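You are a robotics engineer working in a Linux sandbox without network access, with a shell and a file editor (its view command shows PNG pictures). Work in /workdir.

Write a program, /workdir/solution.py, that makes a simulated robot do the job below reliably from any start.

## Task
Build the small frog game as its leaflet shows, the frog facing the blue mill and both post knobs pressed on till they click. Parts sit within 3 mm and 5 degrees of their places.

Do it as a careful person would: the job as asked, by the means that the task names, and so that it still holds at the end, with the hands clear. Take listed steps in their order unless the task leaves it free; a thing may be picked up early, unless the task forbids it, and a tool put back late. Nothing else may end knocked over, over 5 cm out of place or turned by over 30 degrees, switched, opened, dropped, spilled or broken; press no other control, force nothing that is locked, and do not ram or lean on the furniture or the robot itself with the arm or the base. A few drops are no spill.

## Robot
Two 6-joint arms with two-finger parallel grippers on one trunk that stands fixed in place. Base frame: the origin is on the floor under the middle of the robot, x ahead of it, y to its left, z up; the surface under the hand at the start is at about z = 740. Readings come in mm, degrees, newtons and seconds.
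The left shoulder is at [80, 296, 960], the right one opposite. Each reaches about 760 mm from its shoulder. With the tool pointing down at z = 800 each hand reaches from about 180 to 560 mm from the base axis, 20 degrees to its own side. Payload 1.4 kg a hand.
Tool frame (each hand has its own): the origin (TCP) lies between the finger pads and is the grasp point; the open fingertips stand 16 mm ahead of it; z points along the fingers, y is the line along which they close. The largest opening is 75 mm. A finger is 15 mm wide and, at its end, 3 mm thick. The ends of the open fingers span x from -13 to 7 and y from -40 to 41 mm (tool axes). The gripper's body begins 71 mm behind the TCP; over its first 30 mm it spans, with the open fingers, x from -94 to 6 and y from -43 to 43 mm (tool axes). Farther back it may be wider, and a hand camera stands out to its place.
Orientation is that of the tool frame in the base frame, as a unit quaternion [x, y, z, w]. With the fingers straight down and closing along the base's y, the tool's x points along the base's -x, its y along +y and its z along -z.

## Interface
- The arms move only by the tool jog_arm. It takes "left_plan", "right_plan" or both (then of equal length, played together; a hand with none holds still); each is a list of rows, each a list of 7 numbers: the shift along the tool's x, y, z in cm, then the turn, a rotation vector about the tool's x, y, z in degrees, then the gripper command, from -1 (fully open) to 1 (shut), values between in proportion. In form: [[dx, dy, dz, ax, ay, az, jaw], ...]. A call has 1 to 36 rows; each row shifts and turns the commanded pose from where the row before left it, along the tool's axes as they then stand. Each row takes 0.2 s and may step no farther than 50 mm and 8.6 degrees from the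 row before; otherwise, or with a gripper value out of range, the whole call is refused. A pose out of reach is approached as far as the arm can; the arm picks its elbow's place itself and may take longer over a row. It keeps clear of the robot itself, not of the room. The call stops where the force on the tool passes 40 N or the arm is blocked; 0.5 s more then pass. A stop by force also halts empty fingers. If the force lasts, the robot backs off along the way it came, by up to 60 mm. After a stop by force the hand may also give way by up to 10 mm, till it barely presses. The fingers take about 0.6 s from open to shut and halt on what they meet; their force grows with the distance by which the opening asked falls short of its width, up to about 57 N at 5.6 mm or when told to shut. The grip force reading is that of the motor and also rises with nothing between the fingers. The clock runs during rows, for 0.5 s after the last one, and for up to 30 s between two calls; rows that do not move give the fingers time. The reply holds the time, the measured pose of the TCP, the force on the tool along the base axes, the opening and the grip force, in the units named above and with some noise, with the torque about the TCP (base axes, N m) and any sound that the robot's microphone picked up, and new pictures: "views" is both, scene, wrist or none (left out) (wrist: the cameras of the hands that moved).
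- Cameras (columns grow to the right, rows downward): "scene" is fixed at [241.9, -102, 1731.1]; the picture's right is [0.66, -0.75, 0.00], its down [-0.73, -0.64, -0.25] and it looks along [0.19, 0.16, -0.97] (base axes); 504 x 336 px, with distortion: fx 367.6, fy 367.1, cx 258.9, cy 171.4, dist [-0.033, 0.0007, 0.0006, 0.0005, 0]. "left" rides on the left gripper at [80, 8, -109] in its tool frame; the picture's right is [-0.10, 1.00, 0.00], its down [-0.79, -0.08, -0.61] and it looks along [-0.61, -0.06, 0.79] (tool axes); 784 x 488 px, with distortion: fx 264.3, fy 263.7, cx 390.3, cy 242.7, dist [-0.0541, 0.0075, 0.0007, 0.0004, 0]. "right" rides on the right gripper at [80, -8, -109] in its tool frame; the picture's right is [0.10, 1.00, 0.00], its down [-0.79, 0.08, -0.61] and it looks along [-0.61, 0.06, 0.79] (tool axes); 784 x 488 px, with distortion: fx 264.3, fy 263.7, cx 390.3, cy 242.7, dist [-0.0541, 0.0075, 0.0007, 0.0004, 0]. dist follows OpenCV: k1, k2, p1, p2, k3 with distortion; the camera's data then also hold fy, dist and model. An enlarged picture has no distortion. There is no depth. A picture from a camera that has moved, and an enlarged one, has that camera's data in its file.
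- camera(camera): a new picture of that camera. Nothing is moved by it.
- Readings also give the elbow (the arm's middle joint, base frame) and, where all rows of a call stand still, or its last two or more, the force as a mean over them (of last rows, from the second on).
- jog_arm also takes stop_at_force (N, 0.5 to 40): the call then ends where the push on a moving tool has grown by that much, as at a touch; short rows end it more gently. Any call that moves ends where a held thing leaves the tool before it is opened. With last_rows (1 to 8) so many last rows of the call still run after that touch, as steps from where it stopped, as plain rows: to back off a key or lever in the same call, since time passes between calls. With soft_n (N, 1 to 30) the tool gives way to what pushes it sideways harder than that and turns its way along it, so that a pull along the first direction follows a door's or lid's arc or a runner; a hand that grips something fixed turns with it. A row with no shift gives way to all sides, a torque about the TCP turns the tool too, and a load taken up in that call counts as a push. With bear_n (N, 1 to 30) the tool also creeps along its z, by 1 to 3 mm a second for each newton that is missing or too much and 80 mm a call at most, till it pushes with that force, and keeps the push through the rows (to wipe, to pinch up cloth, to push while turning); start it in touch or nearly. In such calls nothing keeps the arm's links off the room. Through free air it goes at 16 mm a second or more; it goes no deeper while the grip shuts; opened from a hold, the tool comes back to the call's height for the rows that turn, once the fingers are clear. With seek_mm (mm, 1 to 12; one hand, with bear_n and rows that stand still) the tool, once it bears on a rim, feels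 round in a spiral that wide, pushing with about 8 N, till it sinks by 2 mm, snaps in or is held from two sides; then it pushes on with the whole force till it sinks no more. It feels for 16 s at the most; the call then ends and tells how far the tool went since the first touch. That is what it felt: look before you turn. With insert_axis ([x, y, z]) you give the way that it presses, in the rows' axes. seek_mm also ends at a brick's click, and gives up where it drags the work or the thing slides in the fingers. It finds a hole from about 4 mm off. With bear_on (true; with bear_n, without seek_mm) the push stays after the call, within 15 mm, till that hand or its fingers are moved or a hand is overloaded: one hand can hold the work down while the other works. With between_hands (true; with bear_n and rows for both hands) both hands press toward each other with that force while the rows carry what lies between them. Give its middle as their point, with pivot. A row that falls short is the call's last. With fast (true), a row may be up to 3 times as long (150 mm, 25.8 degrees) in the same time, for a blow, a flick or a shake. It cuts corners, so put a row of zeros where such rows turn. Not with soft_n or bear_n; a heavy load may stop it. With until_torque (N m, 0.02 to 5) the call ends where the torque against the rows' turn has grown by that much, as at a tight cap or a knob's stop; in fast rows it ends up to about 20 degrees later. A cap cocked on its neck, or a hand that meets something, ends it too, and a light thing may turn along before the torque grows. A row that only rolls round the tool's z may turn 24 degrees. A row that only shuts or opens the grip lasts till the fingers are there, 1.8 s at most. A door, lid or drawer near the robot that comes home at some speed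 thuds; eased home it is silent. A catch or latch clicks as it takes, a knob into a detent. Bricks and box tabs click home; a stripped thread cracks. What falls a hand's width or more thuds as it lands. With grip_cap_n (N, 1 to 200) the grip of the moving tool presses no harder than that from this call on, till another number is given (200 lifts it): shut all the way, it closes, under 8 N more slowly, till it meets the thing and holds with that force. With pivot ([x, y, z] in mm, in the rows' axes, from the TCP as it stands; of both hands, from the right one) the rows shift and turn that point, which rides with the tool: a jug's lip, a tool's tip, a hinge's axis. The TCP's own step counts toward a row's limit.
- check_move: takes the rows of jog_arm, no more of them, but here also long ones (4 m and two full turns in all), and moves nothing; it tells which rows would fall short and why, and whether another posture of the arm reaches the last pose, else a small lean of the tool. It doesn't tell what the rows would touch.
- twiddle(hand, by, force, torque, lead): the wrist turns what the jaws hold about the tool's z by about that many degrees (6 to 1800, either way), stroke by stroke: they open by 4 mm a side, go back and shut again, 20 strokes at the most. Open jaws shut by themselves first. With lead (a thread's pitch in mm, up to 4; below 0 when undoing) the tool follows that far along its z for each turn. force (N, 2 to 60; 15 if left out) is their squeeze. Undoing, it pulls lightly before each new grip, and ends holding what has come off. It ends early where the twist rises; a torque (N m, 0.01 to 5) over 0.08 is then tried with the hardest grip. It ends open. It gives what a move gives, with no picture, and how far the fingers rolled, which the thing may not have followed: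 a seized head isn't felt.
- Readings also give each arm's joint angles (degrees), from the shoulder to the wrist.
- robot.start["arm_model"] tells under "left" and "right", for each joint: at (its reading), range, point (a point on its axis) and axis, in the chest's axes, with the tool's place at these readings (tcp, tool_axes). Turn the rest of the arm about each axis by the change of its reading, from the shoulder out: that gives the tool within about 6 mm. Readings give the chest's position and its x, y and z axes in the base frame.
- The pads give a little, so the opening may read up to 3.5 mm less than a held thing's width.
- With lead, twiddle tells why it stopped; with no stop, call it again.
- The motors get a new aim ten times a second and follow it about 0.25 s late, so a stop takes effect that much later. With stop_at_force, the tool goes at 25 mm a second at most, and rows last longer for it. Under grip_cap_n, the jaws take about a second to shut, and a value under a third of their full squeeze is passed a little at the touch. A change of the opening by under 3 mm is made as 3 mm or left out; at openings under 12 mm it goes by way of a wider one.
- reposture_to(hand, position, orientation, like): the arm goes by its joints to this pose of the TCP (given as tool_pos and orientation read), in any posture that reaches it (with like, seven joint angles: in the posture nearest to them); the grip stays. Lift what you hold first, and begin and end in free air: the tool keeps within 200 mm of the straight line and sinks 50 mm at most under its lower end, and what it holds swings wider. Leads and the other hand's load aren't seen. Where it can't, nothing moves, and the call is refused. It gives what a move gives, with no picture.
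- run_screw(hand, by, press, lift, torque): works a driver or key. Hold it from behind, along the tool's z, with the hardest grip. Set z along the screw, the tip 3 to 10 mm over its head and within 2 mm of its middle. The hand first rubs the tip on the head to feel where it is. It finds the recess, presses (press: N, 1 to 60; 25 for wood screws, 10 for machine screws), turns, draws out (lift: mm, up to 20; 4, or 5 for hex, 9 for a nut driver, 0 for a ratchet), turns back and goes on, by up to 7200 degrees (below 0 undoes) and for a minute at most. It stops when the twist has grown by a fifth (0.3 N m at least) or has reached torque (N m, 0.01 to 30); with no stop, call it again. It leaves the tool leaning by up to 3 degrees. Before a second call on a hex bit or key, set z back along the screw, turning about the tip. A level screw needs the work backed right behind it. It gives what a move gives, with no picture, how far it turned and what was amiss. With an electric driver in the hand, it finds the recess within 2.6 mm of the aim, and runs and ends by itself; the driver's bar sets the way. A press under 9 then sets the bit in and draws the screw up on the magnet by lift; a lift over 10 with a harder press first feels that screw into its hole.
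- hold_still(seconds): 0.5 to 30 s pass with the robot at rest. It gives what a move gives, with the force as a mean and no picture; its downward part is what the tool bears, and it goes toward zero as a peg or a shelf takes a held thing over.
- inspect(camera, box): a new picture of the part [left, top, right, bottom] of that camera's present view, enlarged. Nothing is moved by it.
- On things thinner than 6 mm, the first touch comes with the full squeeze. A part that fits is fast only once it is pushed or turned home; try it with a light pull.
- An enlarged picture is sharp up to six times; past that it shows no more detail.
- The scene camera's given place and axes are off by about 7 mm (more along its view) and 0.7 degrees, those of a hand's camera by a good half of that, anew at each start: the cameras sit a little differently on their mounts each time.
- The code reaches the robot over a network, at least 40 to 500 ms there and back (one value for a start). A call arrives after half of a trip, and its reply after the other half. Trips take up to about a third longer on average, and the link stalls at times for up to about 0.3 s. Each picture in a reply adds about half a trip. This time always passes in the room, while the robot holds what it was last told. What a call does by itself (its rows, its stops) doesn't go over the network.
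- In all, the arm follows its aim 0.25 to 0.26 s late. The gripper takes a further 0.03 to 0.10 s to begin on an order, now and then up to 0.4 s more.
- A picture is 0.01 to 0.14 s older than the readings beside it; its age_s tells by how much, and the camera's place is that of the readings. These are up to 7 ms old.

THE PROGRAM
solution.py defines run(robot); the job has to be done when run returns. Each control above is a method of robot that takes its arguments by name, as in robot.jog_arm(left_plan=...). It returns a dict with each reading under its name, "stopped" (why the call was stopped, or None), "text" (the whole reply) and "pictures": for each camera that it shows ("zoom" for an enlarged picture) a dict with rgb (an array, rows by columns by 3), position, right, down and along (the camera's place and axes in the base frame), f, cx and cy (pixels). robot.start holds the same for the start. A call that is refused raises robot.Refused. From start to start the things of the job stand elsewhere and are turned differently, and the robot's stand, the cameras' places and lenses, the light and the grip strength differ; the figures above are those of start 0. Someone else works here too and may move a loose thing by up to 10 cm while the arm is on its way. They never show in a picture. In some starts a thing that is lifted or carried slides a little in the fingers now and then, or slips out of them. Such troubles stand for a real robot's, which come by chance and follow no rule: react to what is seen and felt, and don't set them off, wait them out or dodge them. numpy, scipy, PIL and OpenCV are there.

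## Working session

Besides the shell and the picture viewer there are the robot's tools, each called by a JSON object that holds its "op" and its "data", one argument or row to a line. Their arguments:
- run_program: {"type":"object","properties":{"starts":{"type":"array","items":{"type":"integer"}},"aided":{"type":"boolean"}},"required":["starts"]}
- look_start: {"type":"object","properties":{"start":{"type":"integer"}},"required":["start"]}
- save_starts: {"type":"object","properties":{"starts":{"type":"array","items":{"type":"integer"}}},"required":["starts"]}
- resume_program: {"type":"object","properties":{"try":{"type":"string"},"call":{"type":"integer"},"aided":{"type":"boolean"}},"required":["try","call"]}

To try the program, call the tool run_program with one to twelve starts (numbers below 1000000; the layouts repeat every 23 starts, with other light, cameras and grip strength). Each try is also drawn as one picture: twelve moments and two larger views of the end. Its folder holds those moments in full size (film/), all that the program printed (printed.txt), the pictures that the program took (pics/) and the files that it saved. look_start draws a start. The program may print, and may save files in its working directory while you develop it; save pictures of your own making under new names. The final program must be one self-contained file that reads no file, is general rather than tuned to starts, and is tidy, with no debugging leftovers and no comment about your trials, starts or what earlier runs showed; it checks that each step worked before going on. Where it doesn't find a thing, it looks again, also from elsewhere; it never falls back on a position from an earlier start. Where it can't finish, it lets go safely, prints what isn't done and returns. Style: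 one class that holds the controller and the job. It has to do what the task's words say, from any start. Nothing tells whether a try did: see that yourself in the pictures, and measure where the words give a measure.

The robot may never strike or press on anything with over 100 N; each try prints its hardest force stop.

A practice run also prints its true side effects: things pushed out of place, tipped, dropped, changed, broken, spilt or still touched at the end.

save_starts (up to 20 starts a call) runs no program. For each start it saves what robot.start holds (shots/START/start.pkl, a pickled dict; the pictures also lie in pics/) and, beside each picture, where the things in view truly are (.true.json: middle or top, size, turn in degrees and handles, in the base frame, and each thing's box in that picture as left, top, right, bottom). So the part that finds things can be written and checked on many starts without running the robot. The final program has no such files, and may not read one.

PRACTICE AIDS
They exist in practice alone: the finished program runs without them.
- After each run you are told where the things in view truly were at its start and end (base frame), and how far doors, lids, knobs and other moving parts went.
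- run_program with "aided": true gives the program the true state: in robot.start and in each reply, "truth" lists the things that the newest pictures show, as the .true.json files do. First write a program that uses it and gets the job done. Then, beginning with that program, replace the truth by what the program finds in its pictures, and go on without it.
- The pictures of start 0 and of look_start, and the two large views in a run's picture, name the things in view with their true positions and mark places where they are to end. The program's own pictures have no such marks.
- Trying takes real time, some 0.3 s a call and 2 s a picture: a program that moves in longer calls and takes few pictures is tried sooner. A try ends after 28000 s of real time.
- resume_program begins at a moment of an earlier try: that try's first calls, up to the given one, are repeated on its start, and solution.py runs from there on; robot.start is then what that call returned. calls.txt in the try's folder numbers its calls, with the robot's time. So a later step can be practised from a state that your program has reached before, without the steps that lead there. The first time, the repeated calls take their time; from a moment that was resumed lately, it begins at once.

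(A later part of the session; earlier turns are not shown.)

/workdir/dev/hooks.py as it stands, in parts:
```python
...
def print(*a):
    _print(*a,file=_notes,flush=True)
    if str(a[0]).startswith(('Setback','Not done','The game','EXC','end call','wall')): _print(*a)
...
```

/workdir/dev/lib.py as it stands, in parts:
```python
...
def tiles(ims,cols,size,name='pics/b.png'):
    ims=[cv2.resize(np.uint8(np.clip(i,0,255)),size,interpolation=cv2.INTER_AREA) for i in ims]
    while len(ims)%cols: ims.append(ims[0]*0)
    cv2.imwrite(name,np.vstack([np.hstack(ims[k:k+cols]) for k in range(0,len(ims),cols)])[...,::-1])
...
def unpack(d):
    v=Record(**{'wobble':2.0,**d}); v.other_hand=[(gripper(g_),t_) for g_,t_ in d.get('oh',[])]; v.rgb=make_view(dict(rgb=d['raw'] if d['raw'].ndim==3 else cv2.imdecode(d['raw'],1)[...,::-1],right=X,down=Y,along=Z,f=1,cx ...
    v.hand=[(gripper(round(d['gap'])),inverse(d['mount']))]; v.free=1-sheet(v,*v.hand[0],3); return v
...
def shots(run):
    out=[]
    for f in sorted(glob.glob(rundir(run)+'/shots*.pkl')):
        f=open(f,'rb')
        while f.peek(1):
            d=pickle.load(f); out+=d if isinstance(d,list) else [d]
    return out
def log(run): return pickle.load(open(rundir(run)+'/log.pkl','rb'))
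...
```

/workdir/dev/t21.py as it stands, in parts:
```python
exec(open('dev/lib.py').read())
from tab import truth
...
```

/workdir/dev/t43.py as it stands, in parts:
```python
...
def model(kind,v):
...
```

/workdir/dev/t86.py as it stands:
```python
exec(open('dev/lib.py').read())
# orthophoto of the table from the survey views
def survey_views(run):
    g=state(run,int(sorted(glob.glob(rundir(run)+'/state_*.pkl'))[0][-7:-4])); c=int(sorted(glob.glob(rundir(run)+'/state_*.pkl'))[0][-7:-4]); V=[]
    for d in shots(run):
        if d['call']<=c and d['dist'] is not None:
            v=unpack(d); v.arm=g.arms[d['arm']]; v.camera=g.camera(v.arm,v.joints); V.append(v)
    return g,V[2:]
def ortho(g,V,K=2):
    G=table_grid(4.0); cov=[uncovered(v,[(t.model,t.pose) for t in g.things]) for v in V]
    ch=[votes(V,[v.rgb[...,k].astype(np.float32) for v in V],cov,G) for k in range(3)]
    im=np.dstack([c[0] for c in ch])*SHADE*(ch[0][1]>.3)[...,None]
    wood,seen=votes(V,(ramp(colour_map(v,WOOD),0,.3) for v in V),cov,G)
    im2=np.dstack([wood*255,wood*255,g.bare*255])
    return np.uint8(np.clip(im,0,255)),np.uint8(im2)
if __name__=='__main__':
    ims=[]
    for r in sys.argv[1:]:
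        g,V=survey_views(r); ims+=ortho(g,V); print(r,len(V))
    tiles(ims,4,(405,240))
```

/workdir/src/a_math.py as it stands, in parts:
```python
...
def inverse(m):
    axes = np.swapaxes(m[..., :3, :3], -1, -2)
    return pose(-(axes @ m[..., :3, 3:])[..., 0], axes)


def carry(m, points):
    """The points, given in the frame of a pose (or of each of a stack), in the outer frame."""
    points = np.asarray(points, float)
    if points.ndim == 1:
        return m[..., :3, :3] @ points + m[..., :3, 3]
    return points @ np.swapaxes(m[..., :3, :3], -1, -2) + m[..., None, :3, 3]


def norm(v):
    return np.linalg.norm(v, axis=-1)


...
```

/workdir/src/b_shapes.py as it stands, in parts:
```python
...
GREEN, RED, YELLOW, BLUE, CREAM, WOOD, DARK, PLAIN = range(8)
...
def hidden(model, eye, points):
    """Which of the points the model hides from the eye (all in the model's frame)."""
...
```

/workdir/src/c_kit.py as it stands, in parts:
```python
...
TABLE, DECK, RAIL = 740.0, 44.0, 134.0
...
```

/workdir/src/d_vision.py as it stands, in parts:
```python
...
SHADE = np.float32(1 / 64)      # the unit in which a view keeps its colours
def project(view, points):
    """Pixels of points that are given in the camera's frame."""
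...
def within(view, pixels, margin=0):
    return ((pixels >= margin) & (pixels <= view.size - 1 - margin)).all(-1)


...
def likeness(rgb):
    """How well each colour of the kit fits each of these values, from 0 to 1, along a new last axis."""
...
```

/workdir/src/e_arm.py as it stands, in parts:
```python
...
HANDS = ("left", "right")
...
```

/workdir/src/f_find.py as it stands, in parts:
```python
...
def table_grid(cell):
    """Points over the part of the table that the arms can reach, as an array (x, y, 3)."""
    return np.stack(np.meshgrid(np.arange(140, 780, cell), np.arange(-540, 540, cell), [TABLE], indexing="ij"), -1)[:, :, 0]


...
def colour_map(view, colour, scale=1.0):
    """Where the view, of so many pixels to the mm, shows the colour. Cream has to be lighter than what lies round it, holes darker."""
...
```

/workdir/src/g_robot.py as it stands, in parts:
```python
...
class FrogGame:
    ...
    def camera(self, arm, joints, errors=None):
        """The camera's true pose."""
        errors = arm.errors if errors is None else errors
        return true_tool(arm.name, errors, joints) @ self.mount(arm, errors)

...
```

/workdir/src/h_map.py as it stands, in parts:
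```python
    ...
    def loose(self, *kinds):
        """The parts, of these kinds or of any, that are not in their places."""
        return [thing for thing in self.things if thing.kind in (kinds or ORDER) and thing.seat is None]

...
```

```bash
cd /workdir && export OMP_NUM_THREADS=1; cat src/d_vision.py; sed -n '/^def blob_at/,/^def bare_table/p' src/f_find.py; sed -n 212,230p runs/043_start151/notes.txt; sed -n 231,322p runs/043_start151/notes.txt | grep -v "wiggle"
```

```text
# ---------------------------------------------------------------- pictures

WOBBLE = 2.0        # mm by which views from different postures disagree
ROUGH = 0.2         # mm by which a model's edges may be off
SHADE = np.float32(1 / 64)      # the unit in which a view keeps its colours


def project(view, points):
    """Pixels of points that are given in the camera's frame."""
    xy = points[..., :2] / np.maximum(points[..., 2:], 1.0)
    if view.dist is not None:
        k1, k2, p1, p2 = view.dist[:4]
        x, y = xy[..., :1], xy[..., 1:]
        r2 = np.minimum(x * x + y * y, 5)
        xy = xy * (1 + k1 * r2 + k2 * r2 * r2) + np.concatenate(
            [2 * p1 * x * y + p2 * (r2 + 2 * x * x), p1 * (r2 + 2 * y * y) + 2 * p2 * x * y], -1)
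    return xy * view.focal + view.centre


def rays_of(view, pixels):
    """Directions, in the camera's frame, that the pixels look along."""
    pixels = np.asarray(pixels, float)
    rays = np.concatenate([(pixels - view.centre) / view.focal, np.ones_like(pixels[..., :1])], -1)
    for _ in range(8):
        rays[..., :2] += (pixels - project(view, rays)) / view.focal
    return unit(rays)


def within(view, pixels, margin=0):
    return ((pixels >= margin) & (pixels <= view.size - 1 - margin)).all(-1)


def sample(image, pixels):
    """The image's values at an array (n, m, 2) of pixels."""
    return cv2.remap(image, pixels.astype(np.float32), None, cv2.INTER_LINEAR, borderMode=cv2.BORDER_REPLICATE)


def ramp(value, low, high):
    return np.clip((value - low) / (high - low), 0, 1)


def likeness(rgb):
    """How well each colour of the kit fits each of these values, from 0 to 1, along a new last axis."""
    r, g, b = np.moveaxis(np.log(rgb + 5), -1, 0)
    warm, cold, light = r - g, b - g, rgb.max(-1)
    shining_red = ramp(warm, 0.12, 0.22) * ramp(cold + 0.25 * warm, -0.05, 0.02) * ramp(light, 80, 120)
    return np.stack([
        ramp(warm, -0.04, -0.16) * ramp(cold, 0.08, -0.04),
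        np.maximum(ramp(warm, 0.42, 0.58) * ramp(cold + 0.6 * warm, -0.28, -0.12), shining_red),
        ramp(cold, -0.56, -0.78) * ramp(warm, 0.7, 0.52) * ramp(warm - 0.5 * cold, 0.05, 0.25),
        ramp(cold, 0.12, 0.25) * ramp(warm, -0.04, -0.15),
        ramp(warm, 0.16, 0.11) * ramp(warm, -0.08, -0.03) * ramp(cold, -0.5, -0.38) * ramp(cold, -0.03, -0.1) * ramp(light, 35, 65),
        ramp(warm, 0.1, 0.17) * ramp(warm, 0.5, 0.4) * ramp(cold, -0.72, -0.6) * ramp(cold, -0.12, -0.24),
        ramp(cold, -0.22, -0.12) * ramp(cold, 0.25, 0.15) * ramp(np.abs(warm), 0.2, 0.1) * ramp(light, 130, 90),
        np.full_like(warm, 0.5)], -1)


def make_view(picture, balance=np.ones(3)):
    """The picture with its colours balanced. What is too bright to have a colour is taken for cream."""
    rgb = picture["rgb"].astype(np.float32) * np.float32(balance)
    glare = (ramp(picture["rgb"].max(-1), 235.0, 252.0) * ramp(picture["rgb"].min(-1), 170.0, 200.0))[..., None]
    rgb = np.float32(rgb + glare * (rgb[..., 1:2] * (1.03, 1.0, 0.82) - rgb))
    axes = np.c_[picture["right"], picture["down"], picture["along"]]
    return Record(rgb=np.uint16(cv2.GaussianBlur(rgb, (0, 0), 0.6) / SHADE), size=np.array(rgb.shape[1::-1]),
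                  focal=np.array([picture["f"], picture.get("fy", picture["f"])]),
                  centre=np.array([picture["cx"], picture["cy"]]), dist=picture.get("dist"), wobble=WOBBLE,
                  camera=pose(picture["position"], Rotation.from_matrix(axes).as_matrix()))


def tied(view, seen, at):
    """The view, with its camera moved so that what it shows at the pose seen comes to lie at the other pose."""
    return Record(**{**vars(view), "camera": at @ inverse(seen) @ view.camera, "wobble": 0.4})


def visible_outline(view, model, at, others, count):
    """About so many outline points of the model, which lies at that pose in the camera's frame."""
    eye = inverse(at)[:3, 3]
    pixel = max(norm(eye - model.middle) - model.radius / 2, 40) / view.focal[0]
    line = outline(model, eye, max(2 * pixel, 16 * model.radius / count))
    line.points, line.across = carry(at, line.points), line.across @ at[:3, :3].T
    keep = (line.points[:, 2] > 25) & within(view, project(view, line.points), 3)
    for other, other_at in others:
        back = inverse(other_at)
        keep[keep] = ~hidden(other, back[:3, 3], carry(back, line.points[keep]))
    return Record(**{key: value[keep] for key, value in vars(line).items()})


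def find_edges(view, line, reach, inward):
    """For each outline point, the three best edges of the picture across it, within reach pixels.

    inward is what an edge counts that has the model's colour on both sides, or a dull colour for cream in the shade.
    """
    pixels = project(view, line.points)
    along = project(view, line.points + 0.05 * unit(np.cross(line.points, line.across))) - pixels
    normals = unit(along[:, ::-1] * (1, -1))
    normals *= np.sign((normals * (project(view, line.points + 0.05 * line.across) - pixels)).sum(1))[:, None]
    stride = max(0.5, reach / 16)
    side = int(np.ceil(2.0 / stride))
    steps = np.arange(-int(reach / stride) - side - 1, int(reach / stride) + side + 2) * stride
    track = pixels[:, None] + steps[None, :, None] * normals[:, None]
    profile = sum(sample(view.rgb, track + k * unit(along)[:, None]) * SHADE for k in (-1, 0, 1)) / 3
    slope = ndimage.gaussian_filter1d(profile, max(0.7, 0.6 / stride), axis=1, order=1, mode="nearest")
    slope = np.sqrt((slope ** 2).sum(2) + 2 * slope.var(2) * 3)[:, side:-side]
    inner, outer = profile[:, :-2 * side], profile[:, 2 * side:]
    contrast = np.log(outer + 12) - np.log(inner + 12)
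    strength = np.sqrt((contrast ** 2).mean(2) + 3 * contrast.var(2))
    rows = np.arange(len(pixels))
    like_in = likeness(inner)
    like_in[..., CREAM] = np.maximum(like_in[..., CREAM], inward * (1 - like_in[..., :CREAM].max(-1)))
    like_in, like_out = like_in[rows, :, line.colour], likeness(outer)[rows, :, line.colour]
    kind = line.kind[:, None]
    fits = np.where(kind == 1, like_in * (1 - (1 - inward) * like_out), np.where(
        kind == 2, like_in * (contrast.mean(2) < 0), inward * np.minimum(like_in, like_out)))
    weight = (strength ** 2 / (strength ** 2 + 0.12 ** 2) * (0.1 * inward + fits))[:, 1:-1]
    before, here, after = slope[:, :-2], slope[:, 1:-1], slope[:, 2:]
    weight *= (here > before) & (here >= after) & (here > 0.25 * ndimage.maximum_filter1d(here, 2 * side + 1, axis=1))
    places = steps[side + 1:-side - 1] + stride * np.clip(0.5 * (after - before) / (2 * here - before - after + 1e-6), -0.5, 0.5)
    best = np.argsort(-weight, 1)[:, :3]
    return Record(pixels=pixels, normals=normals, places=np.take_along_axis(places, best, 1),
                  weights=np.take_along_axis(weight, best, 1))


def match_edges(view, points, edges, origin, swell, spread):
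    """Misses (pixels), weights and the misses' slopes with respect to a shift and turn about the origin."""
    pixels = project(view, points)
    misses = edges.places - (((pixels - edges.pixels) * edges.normals).sum(1) + swell)[:, None]
    weights = edges.weights / (1 + (misses / spread) ** 2) ** 2
    pick = np.arange(len(points)), weights.argmax(1)
    slopes = np.stack([((project(view, points + 0.01 * axis) - pixels) * edges.normals).sum(1) * 100 for axis in (X, Y, Z)], 1)
    return misses[pick], weights[pick], np.c_[slopes, np.radians(np.cross(points - origin, slopes))]


def fit(model, start, sights, slack, doubt=(30.0, 20.0), count=500, by_last=False):
    """Refines the model's pose on the edges in the sights, each (view, camera's pose, other models and poses).

    slack is how far (mm) the start may be off; doubt is how firmly it is kept (mm and degrees, or a
    6 x 6 information matrix). The model may be a little too stout or slim, and each of several cameras a little
    out of place; by_last takes the last one's place for exact. The result tells how well the outline matched.
    """
    size = 7 + 3 * len(sights)
    exact = [(by_last or len(sights) == 1) and norm(camera[:3, 3] - sights[-1][1][:3, 3]) < 0.5 for _, camera, _ in sights]
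    prior = np.diag(np.r_[np.ones(6), ROUGH, np.repeat(np.where(exact, 1e-3, [view.wobble for view, _, _ in sights]), 3)] ** -2.0)
    prior[:6, :6] = np.diag(np.repeat(doubt, 3) ** -2.0) if np.ndim(doubt) == 1 else doubt
    middle = pose(model.middle)
    at, swell, nudges = start @ middle, 0.0, np.zeros((len(sights), 3))
    finest = min(norm(at[:3, 3] - camera[:3, 3]) / view.focal[0] for view, camera, _ in sights)
    rounds = [slack * 0.45 ** k for k in range(8) if slack * 0.45 ** k > 3 * finest] + [3 * finest]
    for reach in rounds:
        found = []
        for k, (view, camera, others) in enumerate(sights):
            back = inverse(camera)
            here = back @ pose(nudges[k]) @ at
            line = visible_outline(view, model, here @ inverse(middle), [(m, back @ p) for m, p in others],
                                   count if reach == rounds[-1] else count // 2)
            if len(line.points) > 3:
                scale = view.focal[0] / norm(here[:3, 3])
                edges = find_edges(view, line, max(3.0, reach * scale), 0.4 - 0.35 * ramp(reach, 1.0, 3.0))
                found.append((k, view, back, carry(inverse(here), line.points), edges, scale, line.kind > 0))
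        if not found:
            return Record(pose=start, score=0.0, share=0.0, points=0)
        for narrow in (0.6, 0.45, 0.3, 0.22):
            information, pull, matched, total = np.zeros((size, size)), np.zeros(size), 0.0, 0
            for k, view, back, points, edges, scale, contour in found:
                here, spread = back @ pose(nudges[k]) @ at, max(3.0, reach * scale) * narrow
                misses, weights, slopes = match_edges(view, carry(here, points), edges, here[:3, 3], swell * scale * contour, spread)
                slopes = (slopes.reshape(-1, 2, 3) @ back[:3, :3]).reshape(-1, 6)
                slopes = np.c_[slopes, scale * contour, np.kron(np.eye(len(sights))[k], slopes[:, :3])]
                trust = weights / (spread ** 2 + (ROUGH * scale) ** 2) * min(0.5, 40 / len(points))
                information += slopes.T @ (slopes * trust[:, None])
                pull += slopes.T @ (misses * trust)
                matched += np.minimum(2.5 * weights, 1)[contour].sum()
                total += contour.sum()
            step = np.linalg.solve(information + prior, pull + prior @ np.r_[offset(at, start @ middle), -swell, -nudges.ravel()])
            at, swell, nudges = moved(at, step[:6]), swell + step[6], nudges + step[7:].reshape(-1, 3)
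    return Record(pose=at @ inverse(middle), score=matched, share=matched / max(total, 1), points=total)


def best_fit(model, starts, *how):
    """The fit, from one of the starts, that matches the most edges."""
    return max((fit(model, start, *how) for start in starts), key=lambda result: result.score)


def hopped(result, about, steps, model, *how):
    """The result, fitted anew from these steps (shifts and turns in the frame about) to either side, for as long as that pays."""
    hops = about @ moved(np.eye(4), np.vstack([steps, np.negative(steps)])) @ inverse(about)
    for _ in range(4):
        before, result = result, unless_beaten(result, 1.08, model, hops @ result.pose if result.share < 0.8 else [], *how)
        if result is before:
            break
    return result


def unless_beaten(result, by, model, starts, *how):
    """The result, or else a fit from one of the starts that is so many times as good."""
    best = max([result] + [fit(model, start, *how) for start in starts], key=lambda other: other.score * other.share)
    return best if best.score * best.share > by * result.score * result.share else result
def blob_at(sight, colour, point, radius, covers):
    """The patch of the colour that the sight shows within the radius of the point, and which pixels are open to view."""
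    view, camera, others = sight
    inside = carry(inverse(camera), point)
    scale = view.focal[0] * norm(inside) / inside[2] ** 2
    middle = np.int32(project(view, inside)).tolist()
    near, far = (cv2.circle(np.zeros(view.rgb.shape[:2], np.uint8), middle, int(r * scale), 1, -1) for r in (radius / 4, radius))
    coarse = np.stack(np.meshgrid(*[np.arange(3.5, size, 8) for size in view.size]), -1)
    points = carry(camera, rays_of(view, coarse.reshape(-1, 2)) * (norm(inside) - 12))
    behind = np.any([hidden(model, carry(inverse(at), camera[:3, 3]), carry(inverse(at), points)) for model, at in others], 0)
    open_ = uncovered(view, covers) & (1 - cv2.resize(np.uint8(behind).reshape(coarse.shape[:2]), view.size.tolist()))
    mask = np.uint8(cv2.GaussianBlur(colour_map(view, colour, scale), (0, 0), 0.4 * scale) > 0.45) & far & open_
    _, labels = cv2.connectedComponents(cv2.dilate(mask, np.ones((int(3 * scale) + 1,) * 2)))
    touching = np.bincount(labels[(near & mask) > 0], minlength=2)
    mask &= np.isin(labels, np.flatnonzero(touching > max(0.15 * touching.max(), 12 * scale ** 2)))
    return Record(view=view, camera=camera, mask=mask, open=open_, scale=scale)


def tangent_planes(blob):
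    """Planes through the camera that touch the blob where it is open to view: unit normals and offsets."""
    pixels = cv2.convexHull(cv2.findNonZero(blob.mask))[:, 0]
    rays = rays_of(blob.view, pixels) @ blob.camera[:3, :3].T
    middle = unit(rays.mean(0))
    first = unit(np.cross(middle, blob.camera[:3, 1]))
    ways = ring(1, 16) @ [first, np.cross(middle, first)]
    spans = (rays @ ways.T) / (rays @ middle)[:, None]
    free = cv2.erode(blob.open, np.ones((11, 11)), borderValue=0)[tuple(pixels[spans.argmax(0)].T[::-1])] > 0
    normals = unit(ways - spans.max(0)[:, None] * middle)[free]
    return normals, normals @ blob.camera[:3, 3]


def poses_within(model, blobs, near, turns, count):
    """The poses, among these turns, in which the model best fills the blobs."""
    planes = [tangent_planes(blob) for blob in blobs]
    normals, offsets = (np.concatenate(column) for column in zip(*planes))
    if len(normals) < 5:
        return []
    slopes = np.c_[normals, block_diag(*[normal for normal, _ in planes])]
    coloured = np.vstack([piece.points for piece in model.pieces if piece.colour == model.colour_of])
    size, corners = slopes.shape[1], np.float32(coloured[ConvexHull(coloured).vertices] - model.middle)
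    prior = np.diag(np.r_[[0.004] * 3, [WOBBLE ** -2] * (size - 3)])
    wanted = offsets - normals @ near - np.stack([(np.float32(normal @ turns) @ corners.T).max(1) for normal in normals], 1)
    weights = np.ones_like(wanted)
    for _ in range(3):
        shifts = np.linalg.solve((weights @ (slopes[:, :, None] * slopes[:, None]).reshape(-1, size * size)).reshape(-1, size, size)
                                 + prior, ((weights * wanted) @ slopes)[..., None])[..., 0]
        misses = wanted - shifts @ slopes.T
        weights = 1 / (1 + (misses / 2) ** 2)
    costs = np.log1p((misses / 1.5) ** 2).mean(1)
    best = np.argsort(costs)[:600]
    poses, costs, shifts = pose(near + shifts[best, :3], turns[best]) @ pose(-model.middle), costs[best], shifts[best]
    for k, blob in enumerate(blobs, 1):
        outside = cv2.distanceTransform(blob.open - blob.mask, cv2.DIST_L2, 3) / blob.scale
        points = carry(inverse(blob.camera) @ pose(shifts[:, 3 * k:3 * k + 3]) @ poses, model.skin[::len(model.skin) // 250 + 1])
        costs = costs + 3 * np.log1p(sample(outside, project(blob.view, points)) ** 2).mean(1) / len(blobs)
    chosen = []
    for k in np.argsort(costs):
        if len(chosen) < count and all(apart(poses[k], poses[j] @ model.same)[1].min() > 22 for j in chosen):
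            chosen.append(k)
    return list(poses[chosen])


def overlap(model, at, blob):
    """How well the model, at that pose, covers the blob and no more, from 0 to 1."""
    drawn = sheet(blob.view, model, inverse(blob.camera) @ at) & blob.open
    return (drawn & blob.mask).sum() / max((drawn | blob.mask).sum(), 1)


def recognise(model, point, blobs, sights, things):
    """The model's best fit to the blobs at the point, in any attitude; its merit tells how good that is.

    It should neither sink into the table nor float over it and the things.
    """
    def judged(start):
        result = fit(model, start, sights, 6, count=300)
        skin = carry(result.pose, model.skin)
        height = skin[:, 2].min() - TABLE
        afloat = min([height] + [distance_to(thing.model, carry(inverse(thing.pose), skin)).min() for thing in things])
        cover = np.mean([overlap(model, result.pose, blob) for blob in blobs])
        result.merit = result.share * (0.3 + cover) / (1 + max(-height - 6, afloat - 6, 0) / 8)
        return result

    level = np.array([turn(yaw * Z) @ turn(rest) for yaw in range(0, 360, 6) for rest, _ in model.rests])
    resting = poses_within(model, blobs, point, level, 3) + [pose(point - model.middle)]
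    starts = poses_within(model, blobs, point, TURNS, 5) + resting + [settled(model, at, 30) for at in resting]
    best = max(map(judged, starts), key=lambda result: result.merit)
    return max([best] + [judged(best.pose @ twin) for twin in model.twins], key=lambda result: result.merit)


def shifted_to_match(view, model, at, reach):
    """The pose swung about the camera, by up to reach pixels, so that its outline best parts its colours from the rest."""
    line = visible_outline(view, model, inverse(view.camera) @ at, view.hand, 300)
    keep = (line.kind == 1) & (line.colour != PLAIN)
    if keep.sum() < 5:
        return at
    pixels, colours = project(view, line.points[keep]), line.colour[keep]
    normals = unit(project(view, line.points[keep] + 0.05 * line.across[keep]) - pixels)
    shifts = np.array(list(itertools.product(np.linspace(-reach, reach, 31), repeat=2)))
    inner, outer = (np.clip(pixels + shifts[:, None] + k * max(1, reach / 30) * normals, 0, view.size - 1).astype(int) for k in (-1.5, 2.5))
    like = likeness(view.rgb * SHADE)
    gains = (like[inner[..., 1], inner[..., 0], colours] - like[outer[..., 1], outer[..., 0], colours]).sum(1)
    before, after = rays_of(view, pixels.mean(0) + [(0, 0), shifts[gains.argmax()]])
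    return view.camera @ spin(np.degrees(np.cross(before, after))) @ inverse(view.camera) @ at


def levelled(at):
    """The nearest pose that stands upright on the table."""
    return pose((*at[:2, 3], TABLE), turn(heading(at) * Z))


def settled(model, at, reach=5):
    """The pose, set on the table if the model is within reach of it."""
    height = carry(at, model.corners)[:, 2].min() - TABLE
    return raised(at, -height) if height < reach else at


def right_way_up(kind, at):
    """The pose of a part, turned over if it is a plain bar or board that seems to be upside down."""
    return at @ pose(2 * KIT[kind].middle) @ spin(180 * X) if kind in ("back board", "rail") and at[2, 2] < -0.5 else at


def in_place(kind, at, place):
    """Whether a part seen at that pose is so near the place that it has to be in its seat. The mill may be turned about its axle."""
    model = KIT[kind]
    lean = np.degrees(norm(at[:3, 0] - place[:3, 0] if kind == "mill" else at[:3, 2] - place[:3, 2]))
    turned = at[:3, 0] @ place[:3, 0] < 0.9
    return norm((carry(at, model.middle) - carry(place, model.middle)) / (6, 6, 4.2)) < 1 and lean < 6 and not turned


def gap_between(thing, other):
    return distance_to(other.model, carry(inverse(other.pose) @ thing.pose, thing.model.skin)).min()


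def bare_table(views, things):
== call 812 t=1818 cpu=654 PICK knob left w22 d9 sq1 c0.6 tilt 23 from (430 319 740 y163 t1) to 1
confirm knob 0.8 0.86 214 [-2.1  1.  -1.9 -0.1  0.1  1. ]
confirm knob 0.92 0.97 454 [-0.5 -0.3 -1.2 -0.2  0.3  2.3]
confirm knob 0.91 0.87 668 [ 0.2  0.1  0.3 -0.   0.   1.2]
gripped knob 22.3 20.9 1.3
  in hand 0.54 225 [-0.2  0.  -0.2  0.  -0.3  0.1] 1
  -- put, call 824
  in hand 0.48 224 [-0.2 -0.8 -0.3  0.1 -0.1  0. ] 1
base moved [ -3.6 -21.   -4.6  -2.5   1.5  -0.1]
  in hand 0.48 224 [-0.  -0.   0.1 -0.   0.   0. ] 1
hover knob [-1.4 12.1 30.2  2.5 -1.4 -0.6] 12.23
  little base True 101 0.14 1079 [ 1.6 -0.2 -0.1  0.  -0.3 -0. ]
Setback: the base is not in sight
   (call 837)
  -- put, call 838
  in hand 0.47 224 [ 0.1  0.  -0.1  0.  -0.  -0.1] 1
  little base True 100 0.29 1023 [-1.5 -0.2 -0.   0.   0.4 -0.2]
  in hand 0.47 222 [-0.1 -0.   0.2 -0.  -0.1  0.1] 1
hover knob [-0.1 -1.4 20.9 -0.6 -0.4  0. ] 1.41
entered [-0.2  0.9  2.3 -0.   0.1  0.3] [1.5, 0.7, 1.1]
lowered [-0.3  0.5 -3.2  0.   0.   0.1] [-3.8, 3.0, 0.6]
  press 3 [-1.5  0.  -1.1  0.2  0.6 -0.1] [-1.0, -0.1, 2.7] False
  press 6 [-1.7 -1.2 -2.6  0.2  0.5 -0.2] [0.1, 0.7, 7.3] False
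  press 9 [-2.6 -0.8 -3.6  0.1  0.7 -0.1] [-2.0, 1.7, 9.1] False
  press 12 [-2.6 -1.  -4.5 -0.   0.8 -0.1] [0.6, -0.7, 13.8] False
  press 15 [-3.3 -0.9 -5.5  0.2  1.3  0.1] [-3.9, 1.6, 13.6] False
  press 18 [-3.5 -1.3 -6.7  0.1  1.3  0.1] [-2.6, -0.2, 17.7] False
  press 21 [-4.8 -0.7 -8.9  0.2  1.7  0. ] [0.0, 0.4, 20.6] False
  press 24 [ -5.1  -0.9 -10.3   0.1   1.8   0. ] [-1.9, -0.7, 23.3] False
  press 27 [ -5.7  -0.9 -13.1   0.3   2.1  -0. ] [-1.5, -0.7, 26.0] False
  press 30 [ -6.2  -1.  -16.6   0.3   2.4  -0.2] [0.1, -1.0, 27.2] False
  press 33 [ -6.8  -1.4 -17.6   0.2   2.7  -0.2] [-3.5, -0.1, 29.3] False
  press 36 [ -7.   -1.9 -19.    0.4   3.   -0.4] [-3.2, 0.3, 31.3] False
  press 39 [ -7.4  -2.3 -20.4   0.3   3.2  -0.6] [-1.5, 0.3, 33.8] False
  press 42 [ -8.6  -3.  -23.1  -0.1   3.7  -0.4] [-1.0, 1.5, 35.5] False
watch 0.01 [ 483.  -241.8 1021.2]
  little base True 102 0.29 1028 [ 0.3 -0.5 -0.   0.  -0.1 -0. ]
  in hand 0.49 220 [-0.4 -0.   2.5  0.1 -1.1 -3. ] 1
hover knob [ 1.9 -0.3 22.6 -1.9 -0.2  2.8] 2.47
entered [ 0.2 -0.9  2.9  0.1  0.1 -0.2] [-1.1, 0.4, 1.1]
lowered [ 0.6 -0.8 -1.8 -0.   0.  -0.1] [3.6, -3.9, 0.6]
  press 3 [-5.2  0.4 -7.2  0.   1.6  0.1] [0.9, -1.5, 1.5] False
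  press 6 [-5.2  0.6 -8.6  0.   2.2  0.1] [1.0, -0.9, 5.4] False
  press 9 [-5.3  0.2 -9.8 -0.1  2.3  0.1] [1.4, -3.4, 11.1] False
  press 12 [ -5.9   0.4 -10.8  -0.1   2.4   0.1] [3.3, -3.3, 12.0] False
  press 15 [ -6.6   0.6 -12.3  -0.    2.7  -0. ] [-1.3, 0.0, 13.6] False
  press 18 [ -7.2   0.2 -13.2  -0.3   2.7   0.2] [-2.7, 1.4, 15.2] False
  press 21 [ -7.3  -0.1 -14.2  -0.4   2.9   0.3] [-2.1, 1.0, 18.4] False
  press 24 [ -8.7   0.7 -16.7  -0.5   3.1   0.3] [-2.4, 1.4, 22.1] False
  press 27 [ -9.2   0.1 -18.8  -0.4   3.5   0.5] [-2.6, 1.1, 23.8] False
  press 30 [ -9.5   0.3 -22.8  -0.6   4.    0.4] [1.4, -1.7, 26.4] False
  press 33 [ -9.9  -0.2 -23.9  -0.7   4.    0.5] [-2.4, 2.0, 28.1] False
  press 36 [-10.4  -0.1 -24.9  -0.8   4.4   0.5] [-3.0, 1.7, 30.6] False
  press 39 [-10.7  -1.3 -25.8  -0.9   4.5   0.4] [-2.8, 4.5, 32.7] False
  press 42 [-11.1  -1.5 -26.8  -1.1   4.6   0.5] [-1.7, 2.1, 37.2] False
watch 0.01 [ 483.  -241.8 1021.2]
  little base True 101 0.26 1098 [ 0.1  0.1 -0.1  0.  -0.   0.1]
  in hand 0.44 220 [ 0.3  0.  -0.6 -0.3 -0.1 -0.2] 1
hover knob [-1.4 -2.4 21.4 -0.7  0.3 -0.2] 2.78
entered [-1.   0.8  0.8  0.1  0.2  0.1] [2.7, -2.5, 0.2]
lowered [-1.1  1.2 -5.4  0.   0.1  0. ] [-3.1, 1.7, 0.5]
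  press 3 [-0.7 -0.5 -1.2  0.   0.1 -0.5] [-0.4, -2.1, 4.7] False
  press 6 [-3.7 -1.6 -4.9 -0.5  1.  -0.3] [-1.3, -0.1, 6.4] False
  press 9 [-4.8 -1.2 -6.5 -0.6  1.3 -0. ] [-5.0, 2.7, 8.8] False
  press 12 [-4.6 -1.8 -7.  -0.8  1.1 -0.2] [1.0, -2.5, 13.1] False
  press 15 [-5.6 -1.8 -8.5 -0.7  1.5  0. ] [-2.7, 2.3, 14.3] False
  press 18 [-5.8 -2.1 -9.2 -0.9  1.6 -0. ] [-2.4, -0.3, 18.8] False
  press 21 [ -6.1  -2.4 -10.6  -0.9   1.8   0.1] [-4.3, 1.5, 20.6] False
  press 24 [ -7.6  -1.8 -12.8  -0.8   2.1   0. ] [-0.2, -1.5, 23.3] False
  press 27 [ -8.   -1.9 -16.   -1.    2.4   0.1] [-1.3, -0.6, 25.5] False
  press 30 [ -8.7  -1.9 -19.1  -1.2   3.3   0.1] [-2.5, 2.7, 25.9] False
  press 33 [ -8.9  -2.  -20.2  -1.4   3.3   0.1] [-2.2, 1.0, 29.8] False
  press 36 [ -8.8  -2.4 -21.2  -1.5   3.4  -0.1] [-0.2, -0.7, 31.5] False
  press 39 [ -9.3  -2.7 -22.   -1.7   3.4  -0.1] [2.0, -1.3, 36.0] False
  press 42 [ -9.6  -3.  -23.   -1.6   3.6  -0. ] [-1.3, 0.4, 37.7] False
watch 0.01 [ 483.  -241.8 1021.2]
  little base True 98 0.28 1034 [-0.7 -0.  -0.1  0.   0.  -0.1]
  in hand 0.48 219 [-0.4 -0.   0.6  0.3  0.   0.2] 1
hover knob [ 2.9  1.  19.9 -0.4  0.1  0.2] 3.09
entered [-0.3 -0.1  1.7 -0.1 -0.1  0. ] [1.7, -2.0, -0.2]
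lowered [-0.2  0.  -2.3  0.1 -0.  -0. ] [-2.2, 2.0, -1.1]
  press 3 [-4.7  0.5 -7.  -0.   1.6  0.2] [-3.5, 4.5, 1.2] False
  press 6 [-5.3 -0.2 -8.6 -0.2  1.5  0.1] [-4.2, 4.2, 4.2] False
  press 9 [-6.1 -0.  -9.9 -0.4  2.1 -0.1] [-3.3, 2.8, 6.8] False
  press 12 [ -6.3  -0.7 -10.5  -0.4   2.2  -0.2] [-0.2, -0.2, 11.6] False
  press 15 [ -6.6  -0.5 -11.4  -0.3   2.6   0.2] [-0.5, -0.2, 14.8] False
  press 18 [ -7.1  -0.8 -12.7  -0.6   2.6   0.1] [-3.5, 1.2, 16.1] False
  press 21 [ -8.   -0.5 -14.8  -0.5   2.7   0.2] [-0.6, -1.4, 20.7] False
  press 24 [ -8.4  -0.6 -16.   -0.4   3.2   0.3] [-0.3, -0.8, 22.8] False
  press 27 [ -9.2  -1.1 -16.9  -0.6   3.3   0.4] [-0.2, -0.7, 25.6] False
  press 30 [ -9.8  -0.8 -22.3  -0.5   3.6   0.3] [0.9, -1.9, 28.3] False
  press 33 [-10.4  -0.9 -23.5  -0.7   3.9   0.3] [0.3, -0.2, 29.3] False
  press 36 [-10.5  -1.3 -24.4  -1.    4.    0.5] [0.2, -0.7, 33.1] False
  press 39 [-10.8  -1.3 -25.4  -1.    4.2   0.4] [-2.0, -0.1, 33.5] False
  press 42 [-10.9  -1.8 -26.2  -1.2   4.5   0.4] [-1.9, 1.3, 36.3] False
Setback: the knob does not go into its place
   (call 928)
  -- put, call 928
base moved [ 2.2 21.1  0.1  0.   0.1 -0.1]
Setback: the base has been moved
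   (call 931)
  -- put, call 931
  in hand 0.36 220 [-0.3  0.2  0.6  0.1  0.   0.1] 1
down 0.5 0.7 [0.6, -0.4, -0.1]
down -2.0 -2.7 [-3.5, -0.7, 1.4]
down -4.5 -5.3 [-3.0, 0.6, 1.9]
down -7.0 -6.8 [2.2, 0.5, 4.8]
down -9.5 -6.6 [-1.0, 1.2, 4.2]
  lean [-0.2 -0.1]
confirm knob 0.81 0.85 214 [ 1.1  1.3  2.3 -0.1 -0.  -1.3]
== call 948 t=2012 cpu=694 PICK knob left w22 d9 sq1 c0.9 tilt 24 from (517 334 740 y180 t0) to 1
```

```bash
cd /workdir && export OMP_NUM_THREADS=1; cat > dev/t89.py <<'E'
exec(open('dev/lib.py').read())
r='043_start151'; ims=[]; K=[np.array([430,319,750.]),np.array([517,334,750.])]
for d in shots(r):
    if d['dist'] is None and d['call']<540:
        v=unpack(d)
        if any(norm(project(v,carry(inverse(v.camera),k))-v.size/2)<v.size[0]/3 for k in K):
            im=np.uint8(np.clip(v.rgb*SHADE,0,255)).copy(); cv2.putText(im,str(d['call'])+d['arm'][0],(8,30),0,1,(255,255,255),2); sc=v.focal[0]/norm(v.camera[:3,3]-K[0]); ims+=[im,np.dstack([colour_map(v,CREAM,sc),likeness(v.rgb*SHADE)[...,CREAM],likeness(v.rgb*SHADE)[...,WOOD]])*255]
print(len(ims)); tiles(ims[:32],8,(200,200))
E
python3 dev/t89.py
```

```text
88
```

View /workdir/pics/b.png

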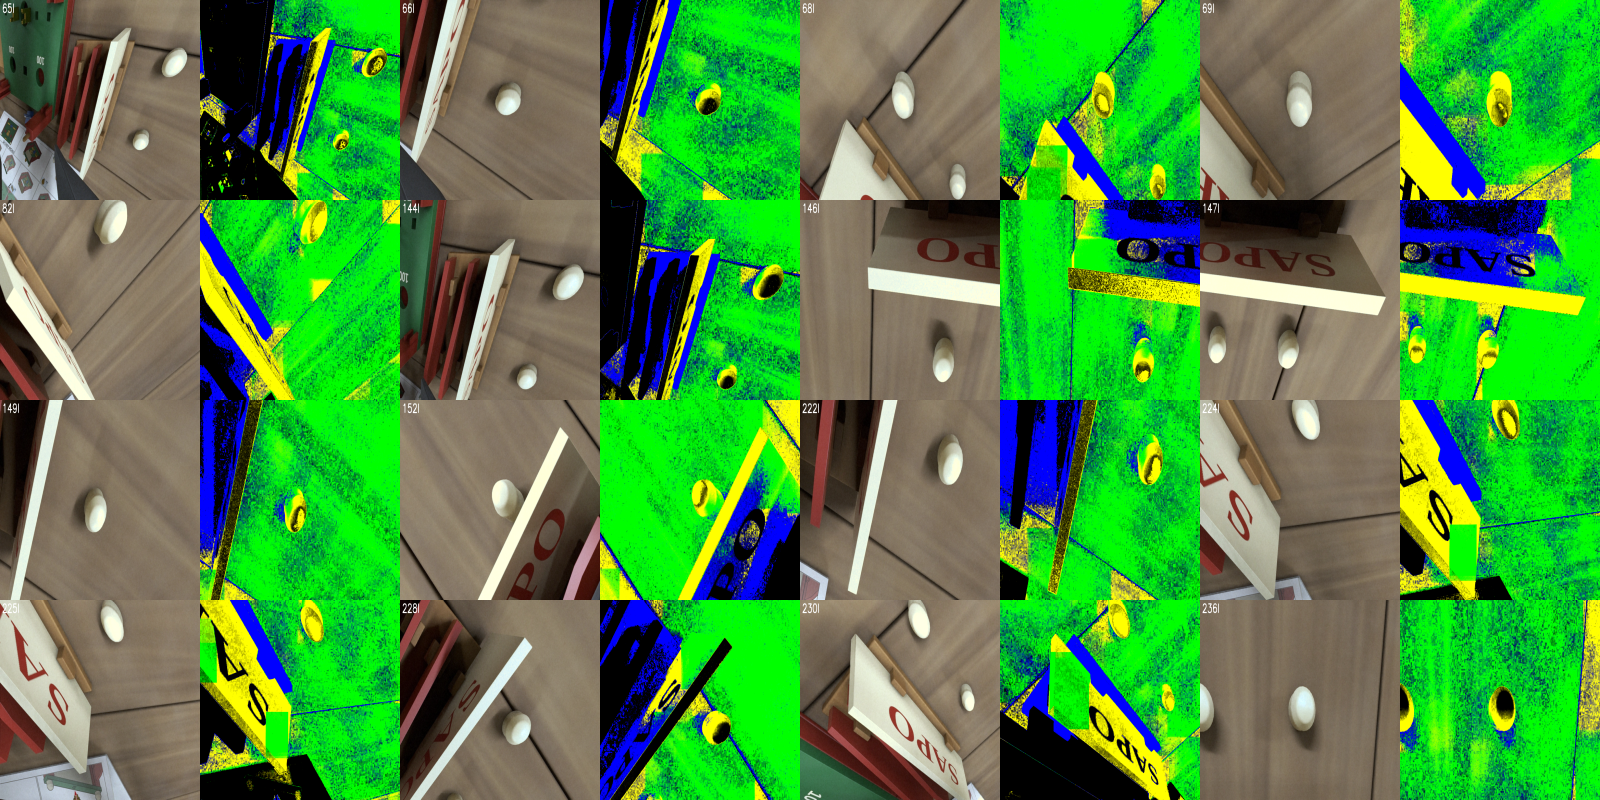

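```bash
cd /workdir && grep -n "def find_base" -A26 src/g_robot.py; grep -n "def built" -A8 src/g_robot.py; grep -n "^MOVED" src/*.py; cat /tmp/t21.txt
```

```text
363:    def find_base(self, view):
364-        """The base's pose as this view has it, or None."""
365-        model, sights = self.built([view])
366-        for known in (True, False) if self.base else (False,):
367-            starts = [self.base.pose] if known else standing_poses(KIT["base"], [view], [], 4)
368-            best = max((fit(model, guess, sights, 20, (20, 2 if known else 20)) for at in starts
369-                        for guess in (at, shifted_to_match(view, model, at, 30))), key=lambda result: result.score * result.share)
370-            expected = self.base and apart(best.pose, self.base.pose)[0] < MOVED
371-            if best.points > (70 if expected else 150) and best.share > (0.25 if expected else 0.36):
372-                return fit(model, best.pose, sights, 4, (20, 3), 1500).pose
373-        return None
374-
375-    def lookouts(self, arm):
376-        """Postures high over the table from which the camera looks down."""
377-        while len(arm.lookouts) < 2400:
378-            joints = self.random.uniform((-65, -15, 16, 5, -45, -110), (65, 72, 125, 96, 45, 110), (5000, 6))
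379-            tools = tool_at(arm.name, joints)
380-            points = carry(tools, [(0, 62, -68), (0, -62, -68), (-94, 62, -68), (-94, -62, -68), (0, 41, 16), (0, -41, 16), (95, 0, -110)])
381-            lowest = points[..., 2].min(1)
382-            good = (lowest > TABLE + 185) & (lowest < TABLE + 290) & (tools[:, 2, 2] < -0.65)
383-            good &= (points[..., 0].min(1) > 150) & (points[..., 0].max(1) < 650) & (np.abs(points[..., 1]).max(1) < 480)
384-            arm.lookouts = np.vstack([arm.lookouts, joints[good & (leeway(arm.name, joints) > 3)]])
385-        return arm.lookouts
386-
387-    def seen_from(self, arm, joints, points):
388-        """How well each point shows from each posture, from 0 to 1, and the directions in which it is seen."""
389-        cameras = self.camera(arm, joints)
358:    def built(self, views):
359-        """One model of the base and the parts that sit firmly on it, and the sights of it in these views."""
360-        parts = [thing for thing in self.things if thing.seat is not None and thing.kind not in ("frog", "mill")]
361-        return assembly(tuple(sorted((part.kind, part.seat) for part in parts))), [self.sight(view, self.base, *parts) for view in views]
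362-
363-    def find_base(self, view):
364-        """The base's pose as this view has it, or None."""
365-        model, sights = self.built([view])
366-        for known in (True, False) if self.base else (False,):
src/g_robot.py:7:MOVED = 14.0        # mm by which the base has to seem off its place to count as moved
```

```bash
cd /workdir && export OMP_NUM_THREADS=1; cat > dev/t90.py <<'E'
exec(open('dev/t86.py').read().split("if __name__")[0])
def wc(p): l=np.log(p+5); return np.r_[l[0]-l[1],l[2]-l[1],p[1]/100]
for r in sorted(glob.glob('runs/04[0-3]_*')):
    r=r[5:]
    try: g,V=survey_views(r)
    except Exception as e: print(r,e); continue
    s=r
    for h in HANDS:
        P={'deck':[],'wood':[],'cream':[],'red':[]}
        for v in V:
            if v.arm.name!=h: continue
            def grab(pts,skip):
                ins=carry(inverse(v.camera),pts); u=project(v,ins); ok=within(v,u,2)&(ins[:,2]>50)
                for t in g.things: ok&=~hidden(t.model,carry(inverse(t.pose),v.camera[:3,3]),carry(inverse(t.pose),pts))
                u=u[ok].astype(int); u=u[v.free[u[:,1],u[:,0]]>0]; return list(v.rgb[u[:,1],u[:,0]]*SHADE)
            R=np.random.default_rng(0)
            P['deck']+=grab(carry(g.base.pose,np.c_[R.uniform(-70,70,(200,2)),[DECK+1]*200]),0)
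            P['wood']+=grab(table_grid(4.)[g.bare][::20]+Z,0)
            for b in g.loose('back board'): P['cream']+=grab(carry(b.pose,np.c_[R.uniform(-70,70,100),[0]*100,[b.model.high[2]+.5]*100]),0)
        s+=' | '+h[0]+' '.join(' %s'%wc(np.median(P[k],0)) for k in ('deck','wood','cream') if P[k])
    print(s,flush=True); shots.cache_clear()
E
python3 dev/t90.py; cat /tmp/t21.txt
```

```text
040_start68 | l [-0.53 -0.32  0.92]  [ 0.14 -0.17  0.78]  [ 0.03 -0.19  2.48] | r [-0.53 -0.33  1.3 ]  [ 0.16 -0.17  0.9 ]  [ 0.03 -0.07  2.02]
040_start71 | l [-0.51 -0.39  0.84]  [ 0.15 -0.25  0.65]  [ 0.02 -0.14  2.18] | r [-0.46 -0.34  0.81]  [ 0.17 -0.22  0.7 ]  [ 0.06 -0.11  1.72]
040_start74 | l [-0.52 -0.39  0.79]  [ 0.17 -0.22  0.86]  [-0.   -0.08  2.5 ] | r [-0.52 -0.37  1.18]  [ 0.16 -0.22  0.88]  [ 0.09 -0.16  1.41]
040_start77 | l [-0.53 -0.38  0.83]  [ 0.18 -0.21  0.81]  [ 0.02 -0.07  2.45] | r [-0.47 -0.39  1.06]  [ 0.18 -0.26  0.72]  [ 0.02 -0.13  2.12]
040_start80 | l [-0.57 -0.4   0.94]  [ 0.17 -0.21  0.82]  [ 0.03 -0.1   2.21] | r [-0.51 -0.36  1.01]  [ 0.18 -0.21  0.83]  [ 0.03 -0.04  2.53]
040_start81 | l [-0.55 -0.39  0.79]  [ 0.15 -0.2   0.74]  [-0.   -0.09  2.14] | r [-0.48 -0.4   1.04]  [ 0.19 -0.25  0.84]  [ 0.04 -0.14  1.93]
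040_start84 | l [-0.55 -0.34  0.73]  [ 0.12 -0.18  0.61]  [-0.03 -0.07  1.77] | r [-0.46 -0.34  0.97]  [ 0.16 -0.21  0.84]  [ 0.03 -0.19  2.29]
040_start91 | l [-0.55 -0.35  0.78]  [ 0.14 -0.19  0.69]  [-0.01 -0.07  2.09] | r [-0.49 -0.38  1.18]  [ 0.19 -0.24  0.83]  [ 0.05 -0.14  1.96]
041_start102 | l [-0.52 -0.37  0.84]  [ 0.14 -0.2   0.84]  [-0.04 -0.06  2.54] | r [-0.49 -0.41  1.25]  [ 0.21 -0.28  0.89]  [ 0.08 -0.16  2.77]
041_start103 | l [-0.58 -0.41  0.81]  [ 0.15 -0.21  0.72]  [-0.   -0.12  1.94] | r [-0.49 -0.33  1.08]  [ 0.17 -0.2   0.93]  [ 0.01 -0.05  2.86]
041_start105 | l [-0.55 -0.38  0.83]  [ 0.15 -0.2   0.72]  [ 0.02 -0.09  2.2 ] | r [-0.47 -0.38  0.81]  [ 0.18 -0.25  0.72]  [ 0.04 -0.12  2.24]
041_start110 | l [-0.53 -0.41  1.1 ]  [ 0.17 -0.26  0.86]  [ 0.01 -0.12  2.5 ] | r [-0.45 -0.35  1.11]  [ 0.17 -0.23  0.89]  [-0.   -0.06  2.63]
041_start113 | l [-0.51 -0.39  0.69]  [ 0.17 -0.22  0.77]  [ 0.02 -0.09  2.42] | r [-0.51 -0.39  0.87]  [ 0.18 -0.22  0.76]  [ 0.04 -0.13  1.73]
041_start114 | l [-0.55 -0.34  0.85]  [ 0.12 -0.18  0.71]  [-0.03 -0.04  2.06] | r [-0.46 -0.36  1.04]  [ 0.17 -0.24  0.74]  [ 0.05 -0.11  1.76]
041_start92 | l [-0.49 -0.35  0.95]  [ 0.16 -0.21  0.8 ]  [ 0.02 -0.15  2.4 ] | r [-0.5  -0.35  0.93]  [ 0.16 -0.2   0.82]  [ 0.02 -0.17  2.59]
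041_start95 | l [-0.54 -0.41  0.73]  [ 0.16 -0.23  0.68]  [ 0.02 -0.12  2.16] | r [-0.48 -0.36  0.99]  [ 0.19 -0.22  0.92]  [ 0.03 -0.1   2.34]
042_start118 | l [-0.57 -0.36  0.69]  [ 0.15 -0.19  0.61]  [-0.02 -0.06  1.84] | r [-0.43 -0.34  0.87]  [ 0.18 -0.25  0.79]  [ 0.03 -0.1   2.07]
042_start125 | l [-0.53 -0.37  0.94]  [ 0.17 -0.22  0.91]  [ 0.03 -0.11  2.69] | r [-0.52 -0.36  1.39]  [ 0.17 -0.21  0.97]  [ 0.04 -0.09  2.69]
042_start126 | l [-0.56 -0.4   1.  ]  [ 0.14 -0.23  0.85]  [-0.06 -0.09  2.44] | r [-0.49 -0.4   1.  ]  [ 0.16 -0.26  0.84]  [ 0.02 -0.15  2.35]
042_start127 | l [-0.53 -0.39  0.74]  [ 0.16 -0.23  0.74]  [ 0.04 -0.12  2.12] | r [-0.52 -0.39  1.17]  [ 0.18 -0.24  0.91]  [ 0.05 -0.12  2.35]
042_start131 | l [-0.59 -0.38  0.88]  [ 0.14 -0.19  0.78]  [-0.01 -0.09  2.38] | r [-0.46 -0.33  1.03]  [ 0.18 -0.21  0.74]  [ 0.05 -0.1   1.91]
042_start133 | l [-0.54 -0.42  0.96]  [ 0.17 -0.25  0.78]  [ 0.01 -0.12  2.4 ] | r [-0.47 -0.36  1.01]  [ 0.18 -0.23  0.85]  [ 0.02 -0.15  2.71]
042_start136 | l [-0.52 -0.4   0.88]  [ 0.18 -0.2   0.82]  [ 0.02 -0.11  2.69] | r [-0.46 -0.36  0.87]  [ 0.18 -0.23  0.78]  [ 0.05 -0.13  1.77]
042_start137 | l [-0.53 -0.36  0.89]  [ 0.14 -0.21  0.77]  [-0.02 -0.08  2.4 ] | r [-0.5  -0.35  1.14]  [ 0.17 -0.22  0.83]  [ 0.03 -0.12  2.01]
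043_start138 | l [-0.51 -0.38  0.82]  [ 0.15 -0.23  0.72]  [ 0.01 -0.16  2.07] | r [-0.49 -0.36  0.88]  [ 0.16 -0.22  0.77]  [ 0.02 -0.17  2.24]
043_start140 | l [-0.51 -0.39  0.92]  [ 0.16 -0.25  0.72]  [ 0.01 -0.14  2.46] | r [-0.42 -0.35  0.87]  [ 0.17 -0.25  0.77]  [ 0.05 -0.14  1.88]
043_start146 | l [-0.52 -0.38  0.7 ]  [ 0.15 -0.21  0.69]  [-0.01 -0.11  2.22] | r [-0.51 -0.37  1.04]  [ 0.16 -0.21  0.77]  [ 0.01 -0.09  2.18]
043_start151 | l [-0.55 -0.35  0.87]  [ 0.12 -0.18  0.71]  [-0.03 -0.06  2.26] | r [-0.47 -0.34  0.86]  [ 0.17 -0.23  0.74]  [ 0.01 -0.13  2.57]
043_start152 | l [-0.54 -0.42  0.82]  [ 0.17 -0.25  0.67]  [ 0.03 -0.12  2.12] | r [-0.46 -0.37  1.02]  [ 0.18 -0.24  0.74]  [ 0.04 -0.11  2.36]
043_start156 | l [-0.51 -0.39  0.77]  [ 0.17 -0.23  0.71]  [ 0.02 -0.12  1.97] | r [-0.46 -0.36  1.08]  [ 0.19 -0.24  0.87]  [ 0.03 -0.15  2.58]
043_start158 | l [-0.56 -0.37  0.9 ]  [ 0.15 -0.2   0.88]  [ 0.01 -0.05  2.56] | r [-0.51 -0.37  1.15]  [ 0.18 -0.2   0.89]  [ 0.07 -0.1   1.89]
043_start159 | l [-0.48 -0.35  0.87]  [ 0.16 -0.19  0.83]  [ 0.03 -0.19  1.78] | r [-0.49 -0.4   0.89]  [ 0.17 -0.25  0.77]  [ 0.05 -0.13  1.84]
14 29s 14 frogL w38 c7.4 t48/48 >(406,340,0) | aside railL w24 c14.0 t0/0 >(428,300,0) | PULL 42 | millR w54 c5.6 t52/7 | backL w8 c4.1 t56/56 | railL w24 c4.5 t24/24
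20 51s 17 frogR w55 c3.6 t24/24 | aside bridL w12 c6.5 t8/8 >(360,276,0) | aside railR w24 c10.9 t0/0 >(312,-248,0) | PULL 28 | bridR w24 c11.7 t28/28 >(320,-60,0) | PULL 28 | sideL w8 c7.3 t8/8 >(420,60,0) | backR w8 c4.6 t56/56 | sunR w40 c7.6 t21/21
18 53s 16 bridL w46 c16.4 t10/10 >(464,368,89) | bridL w46 c9.7 t34/56 >(528,384,0) | aside railL w24 c13.1 t0/0 >(512,392,0) | PULL 90 | aside sunL w40 c13.8 t54/54 >(472,328,0) | backL w8 c5.2 t56/56 | railL w24 c7.9 t48/48
```

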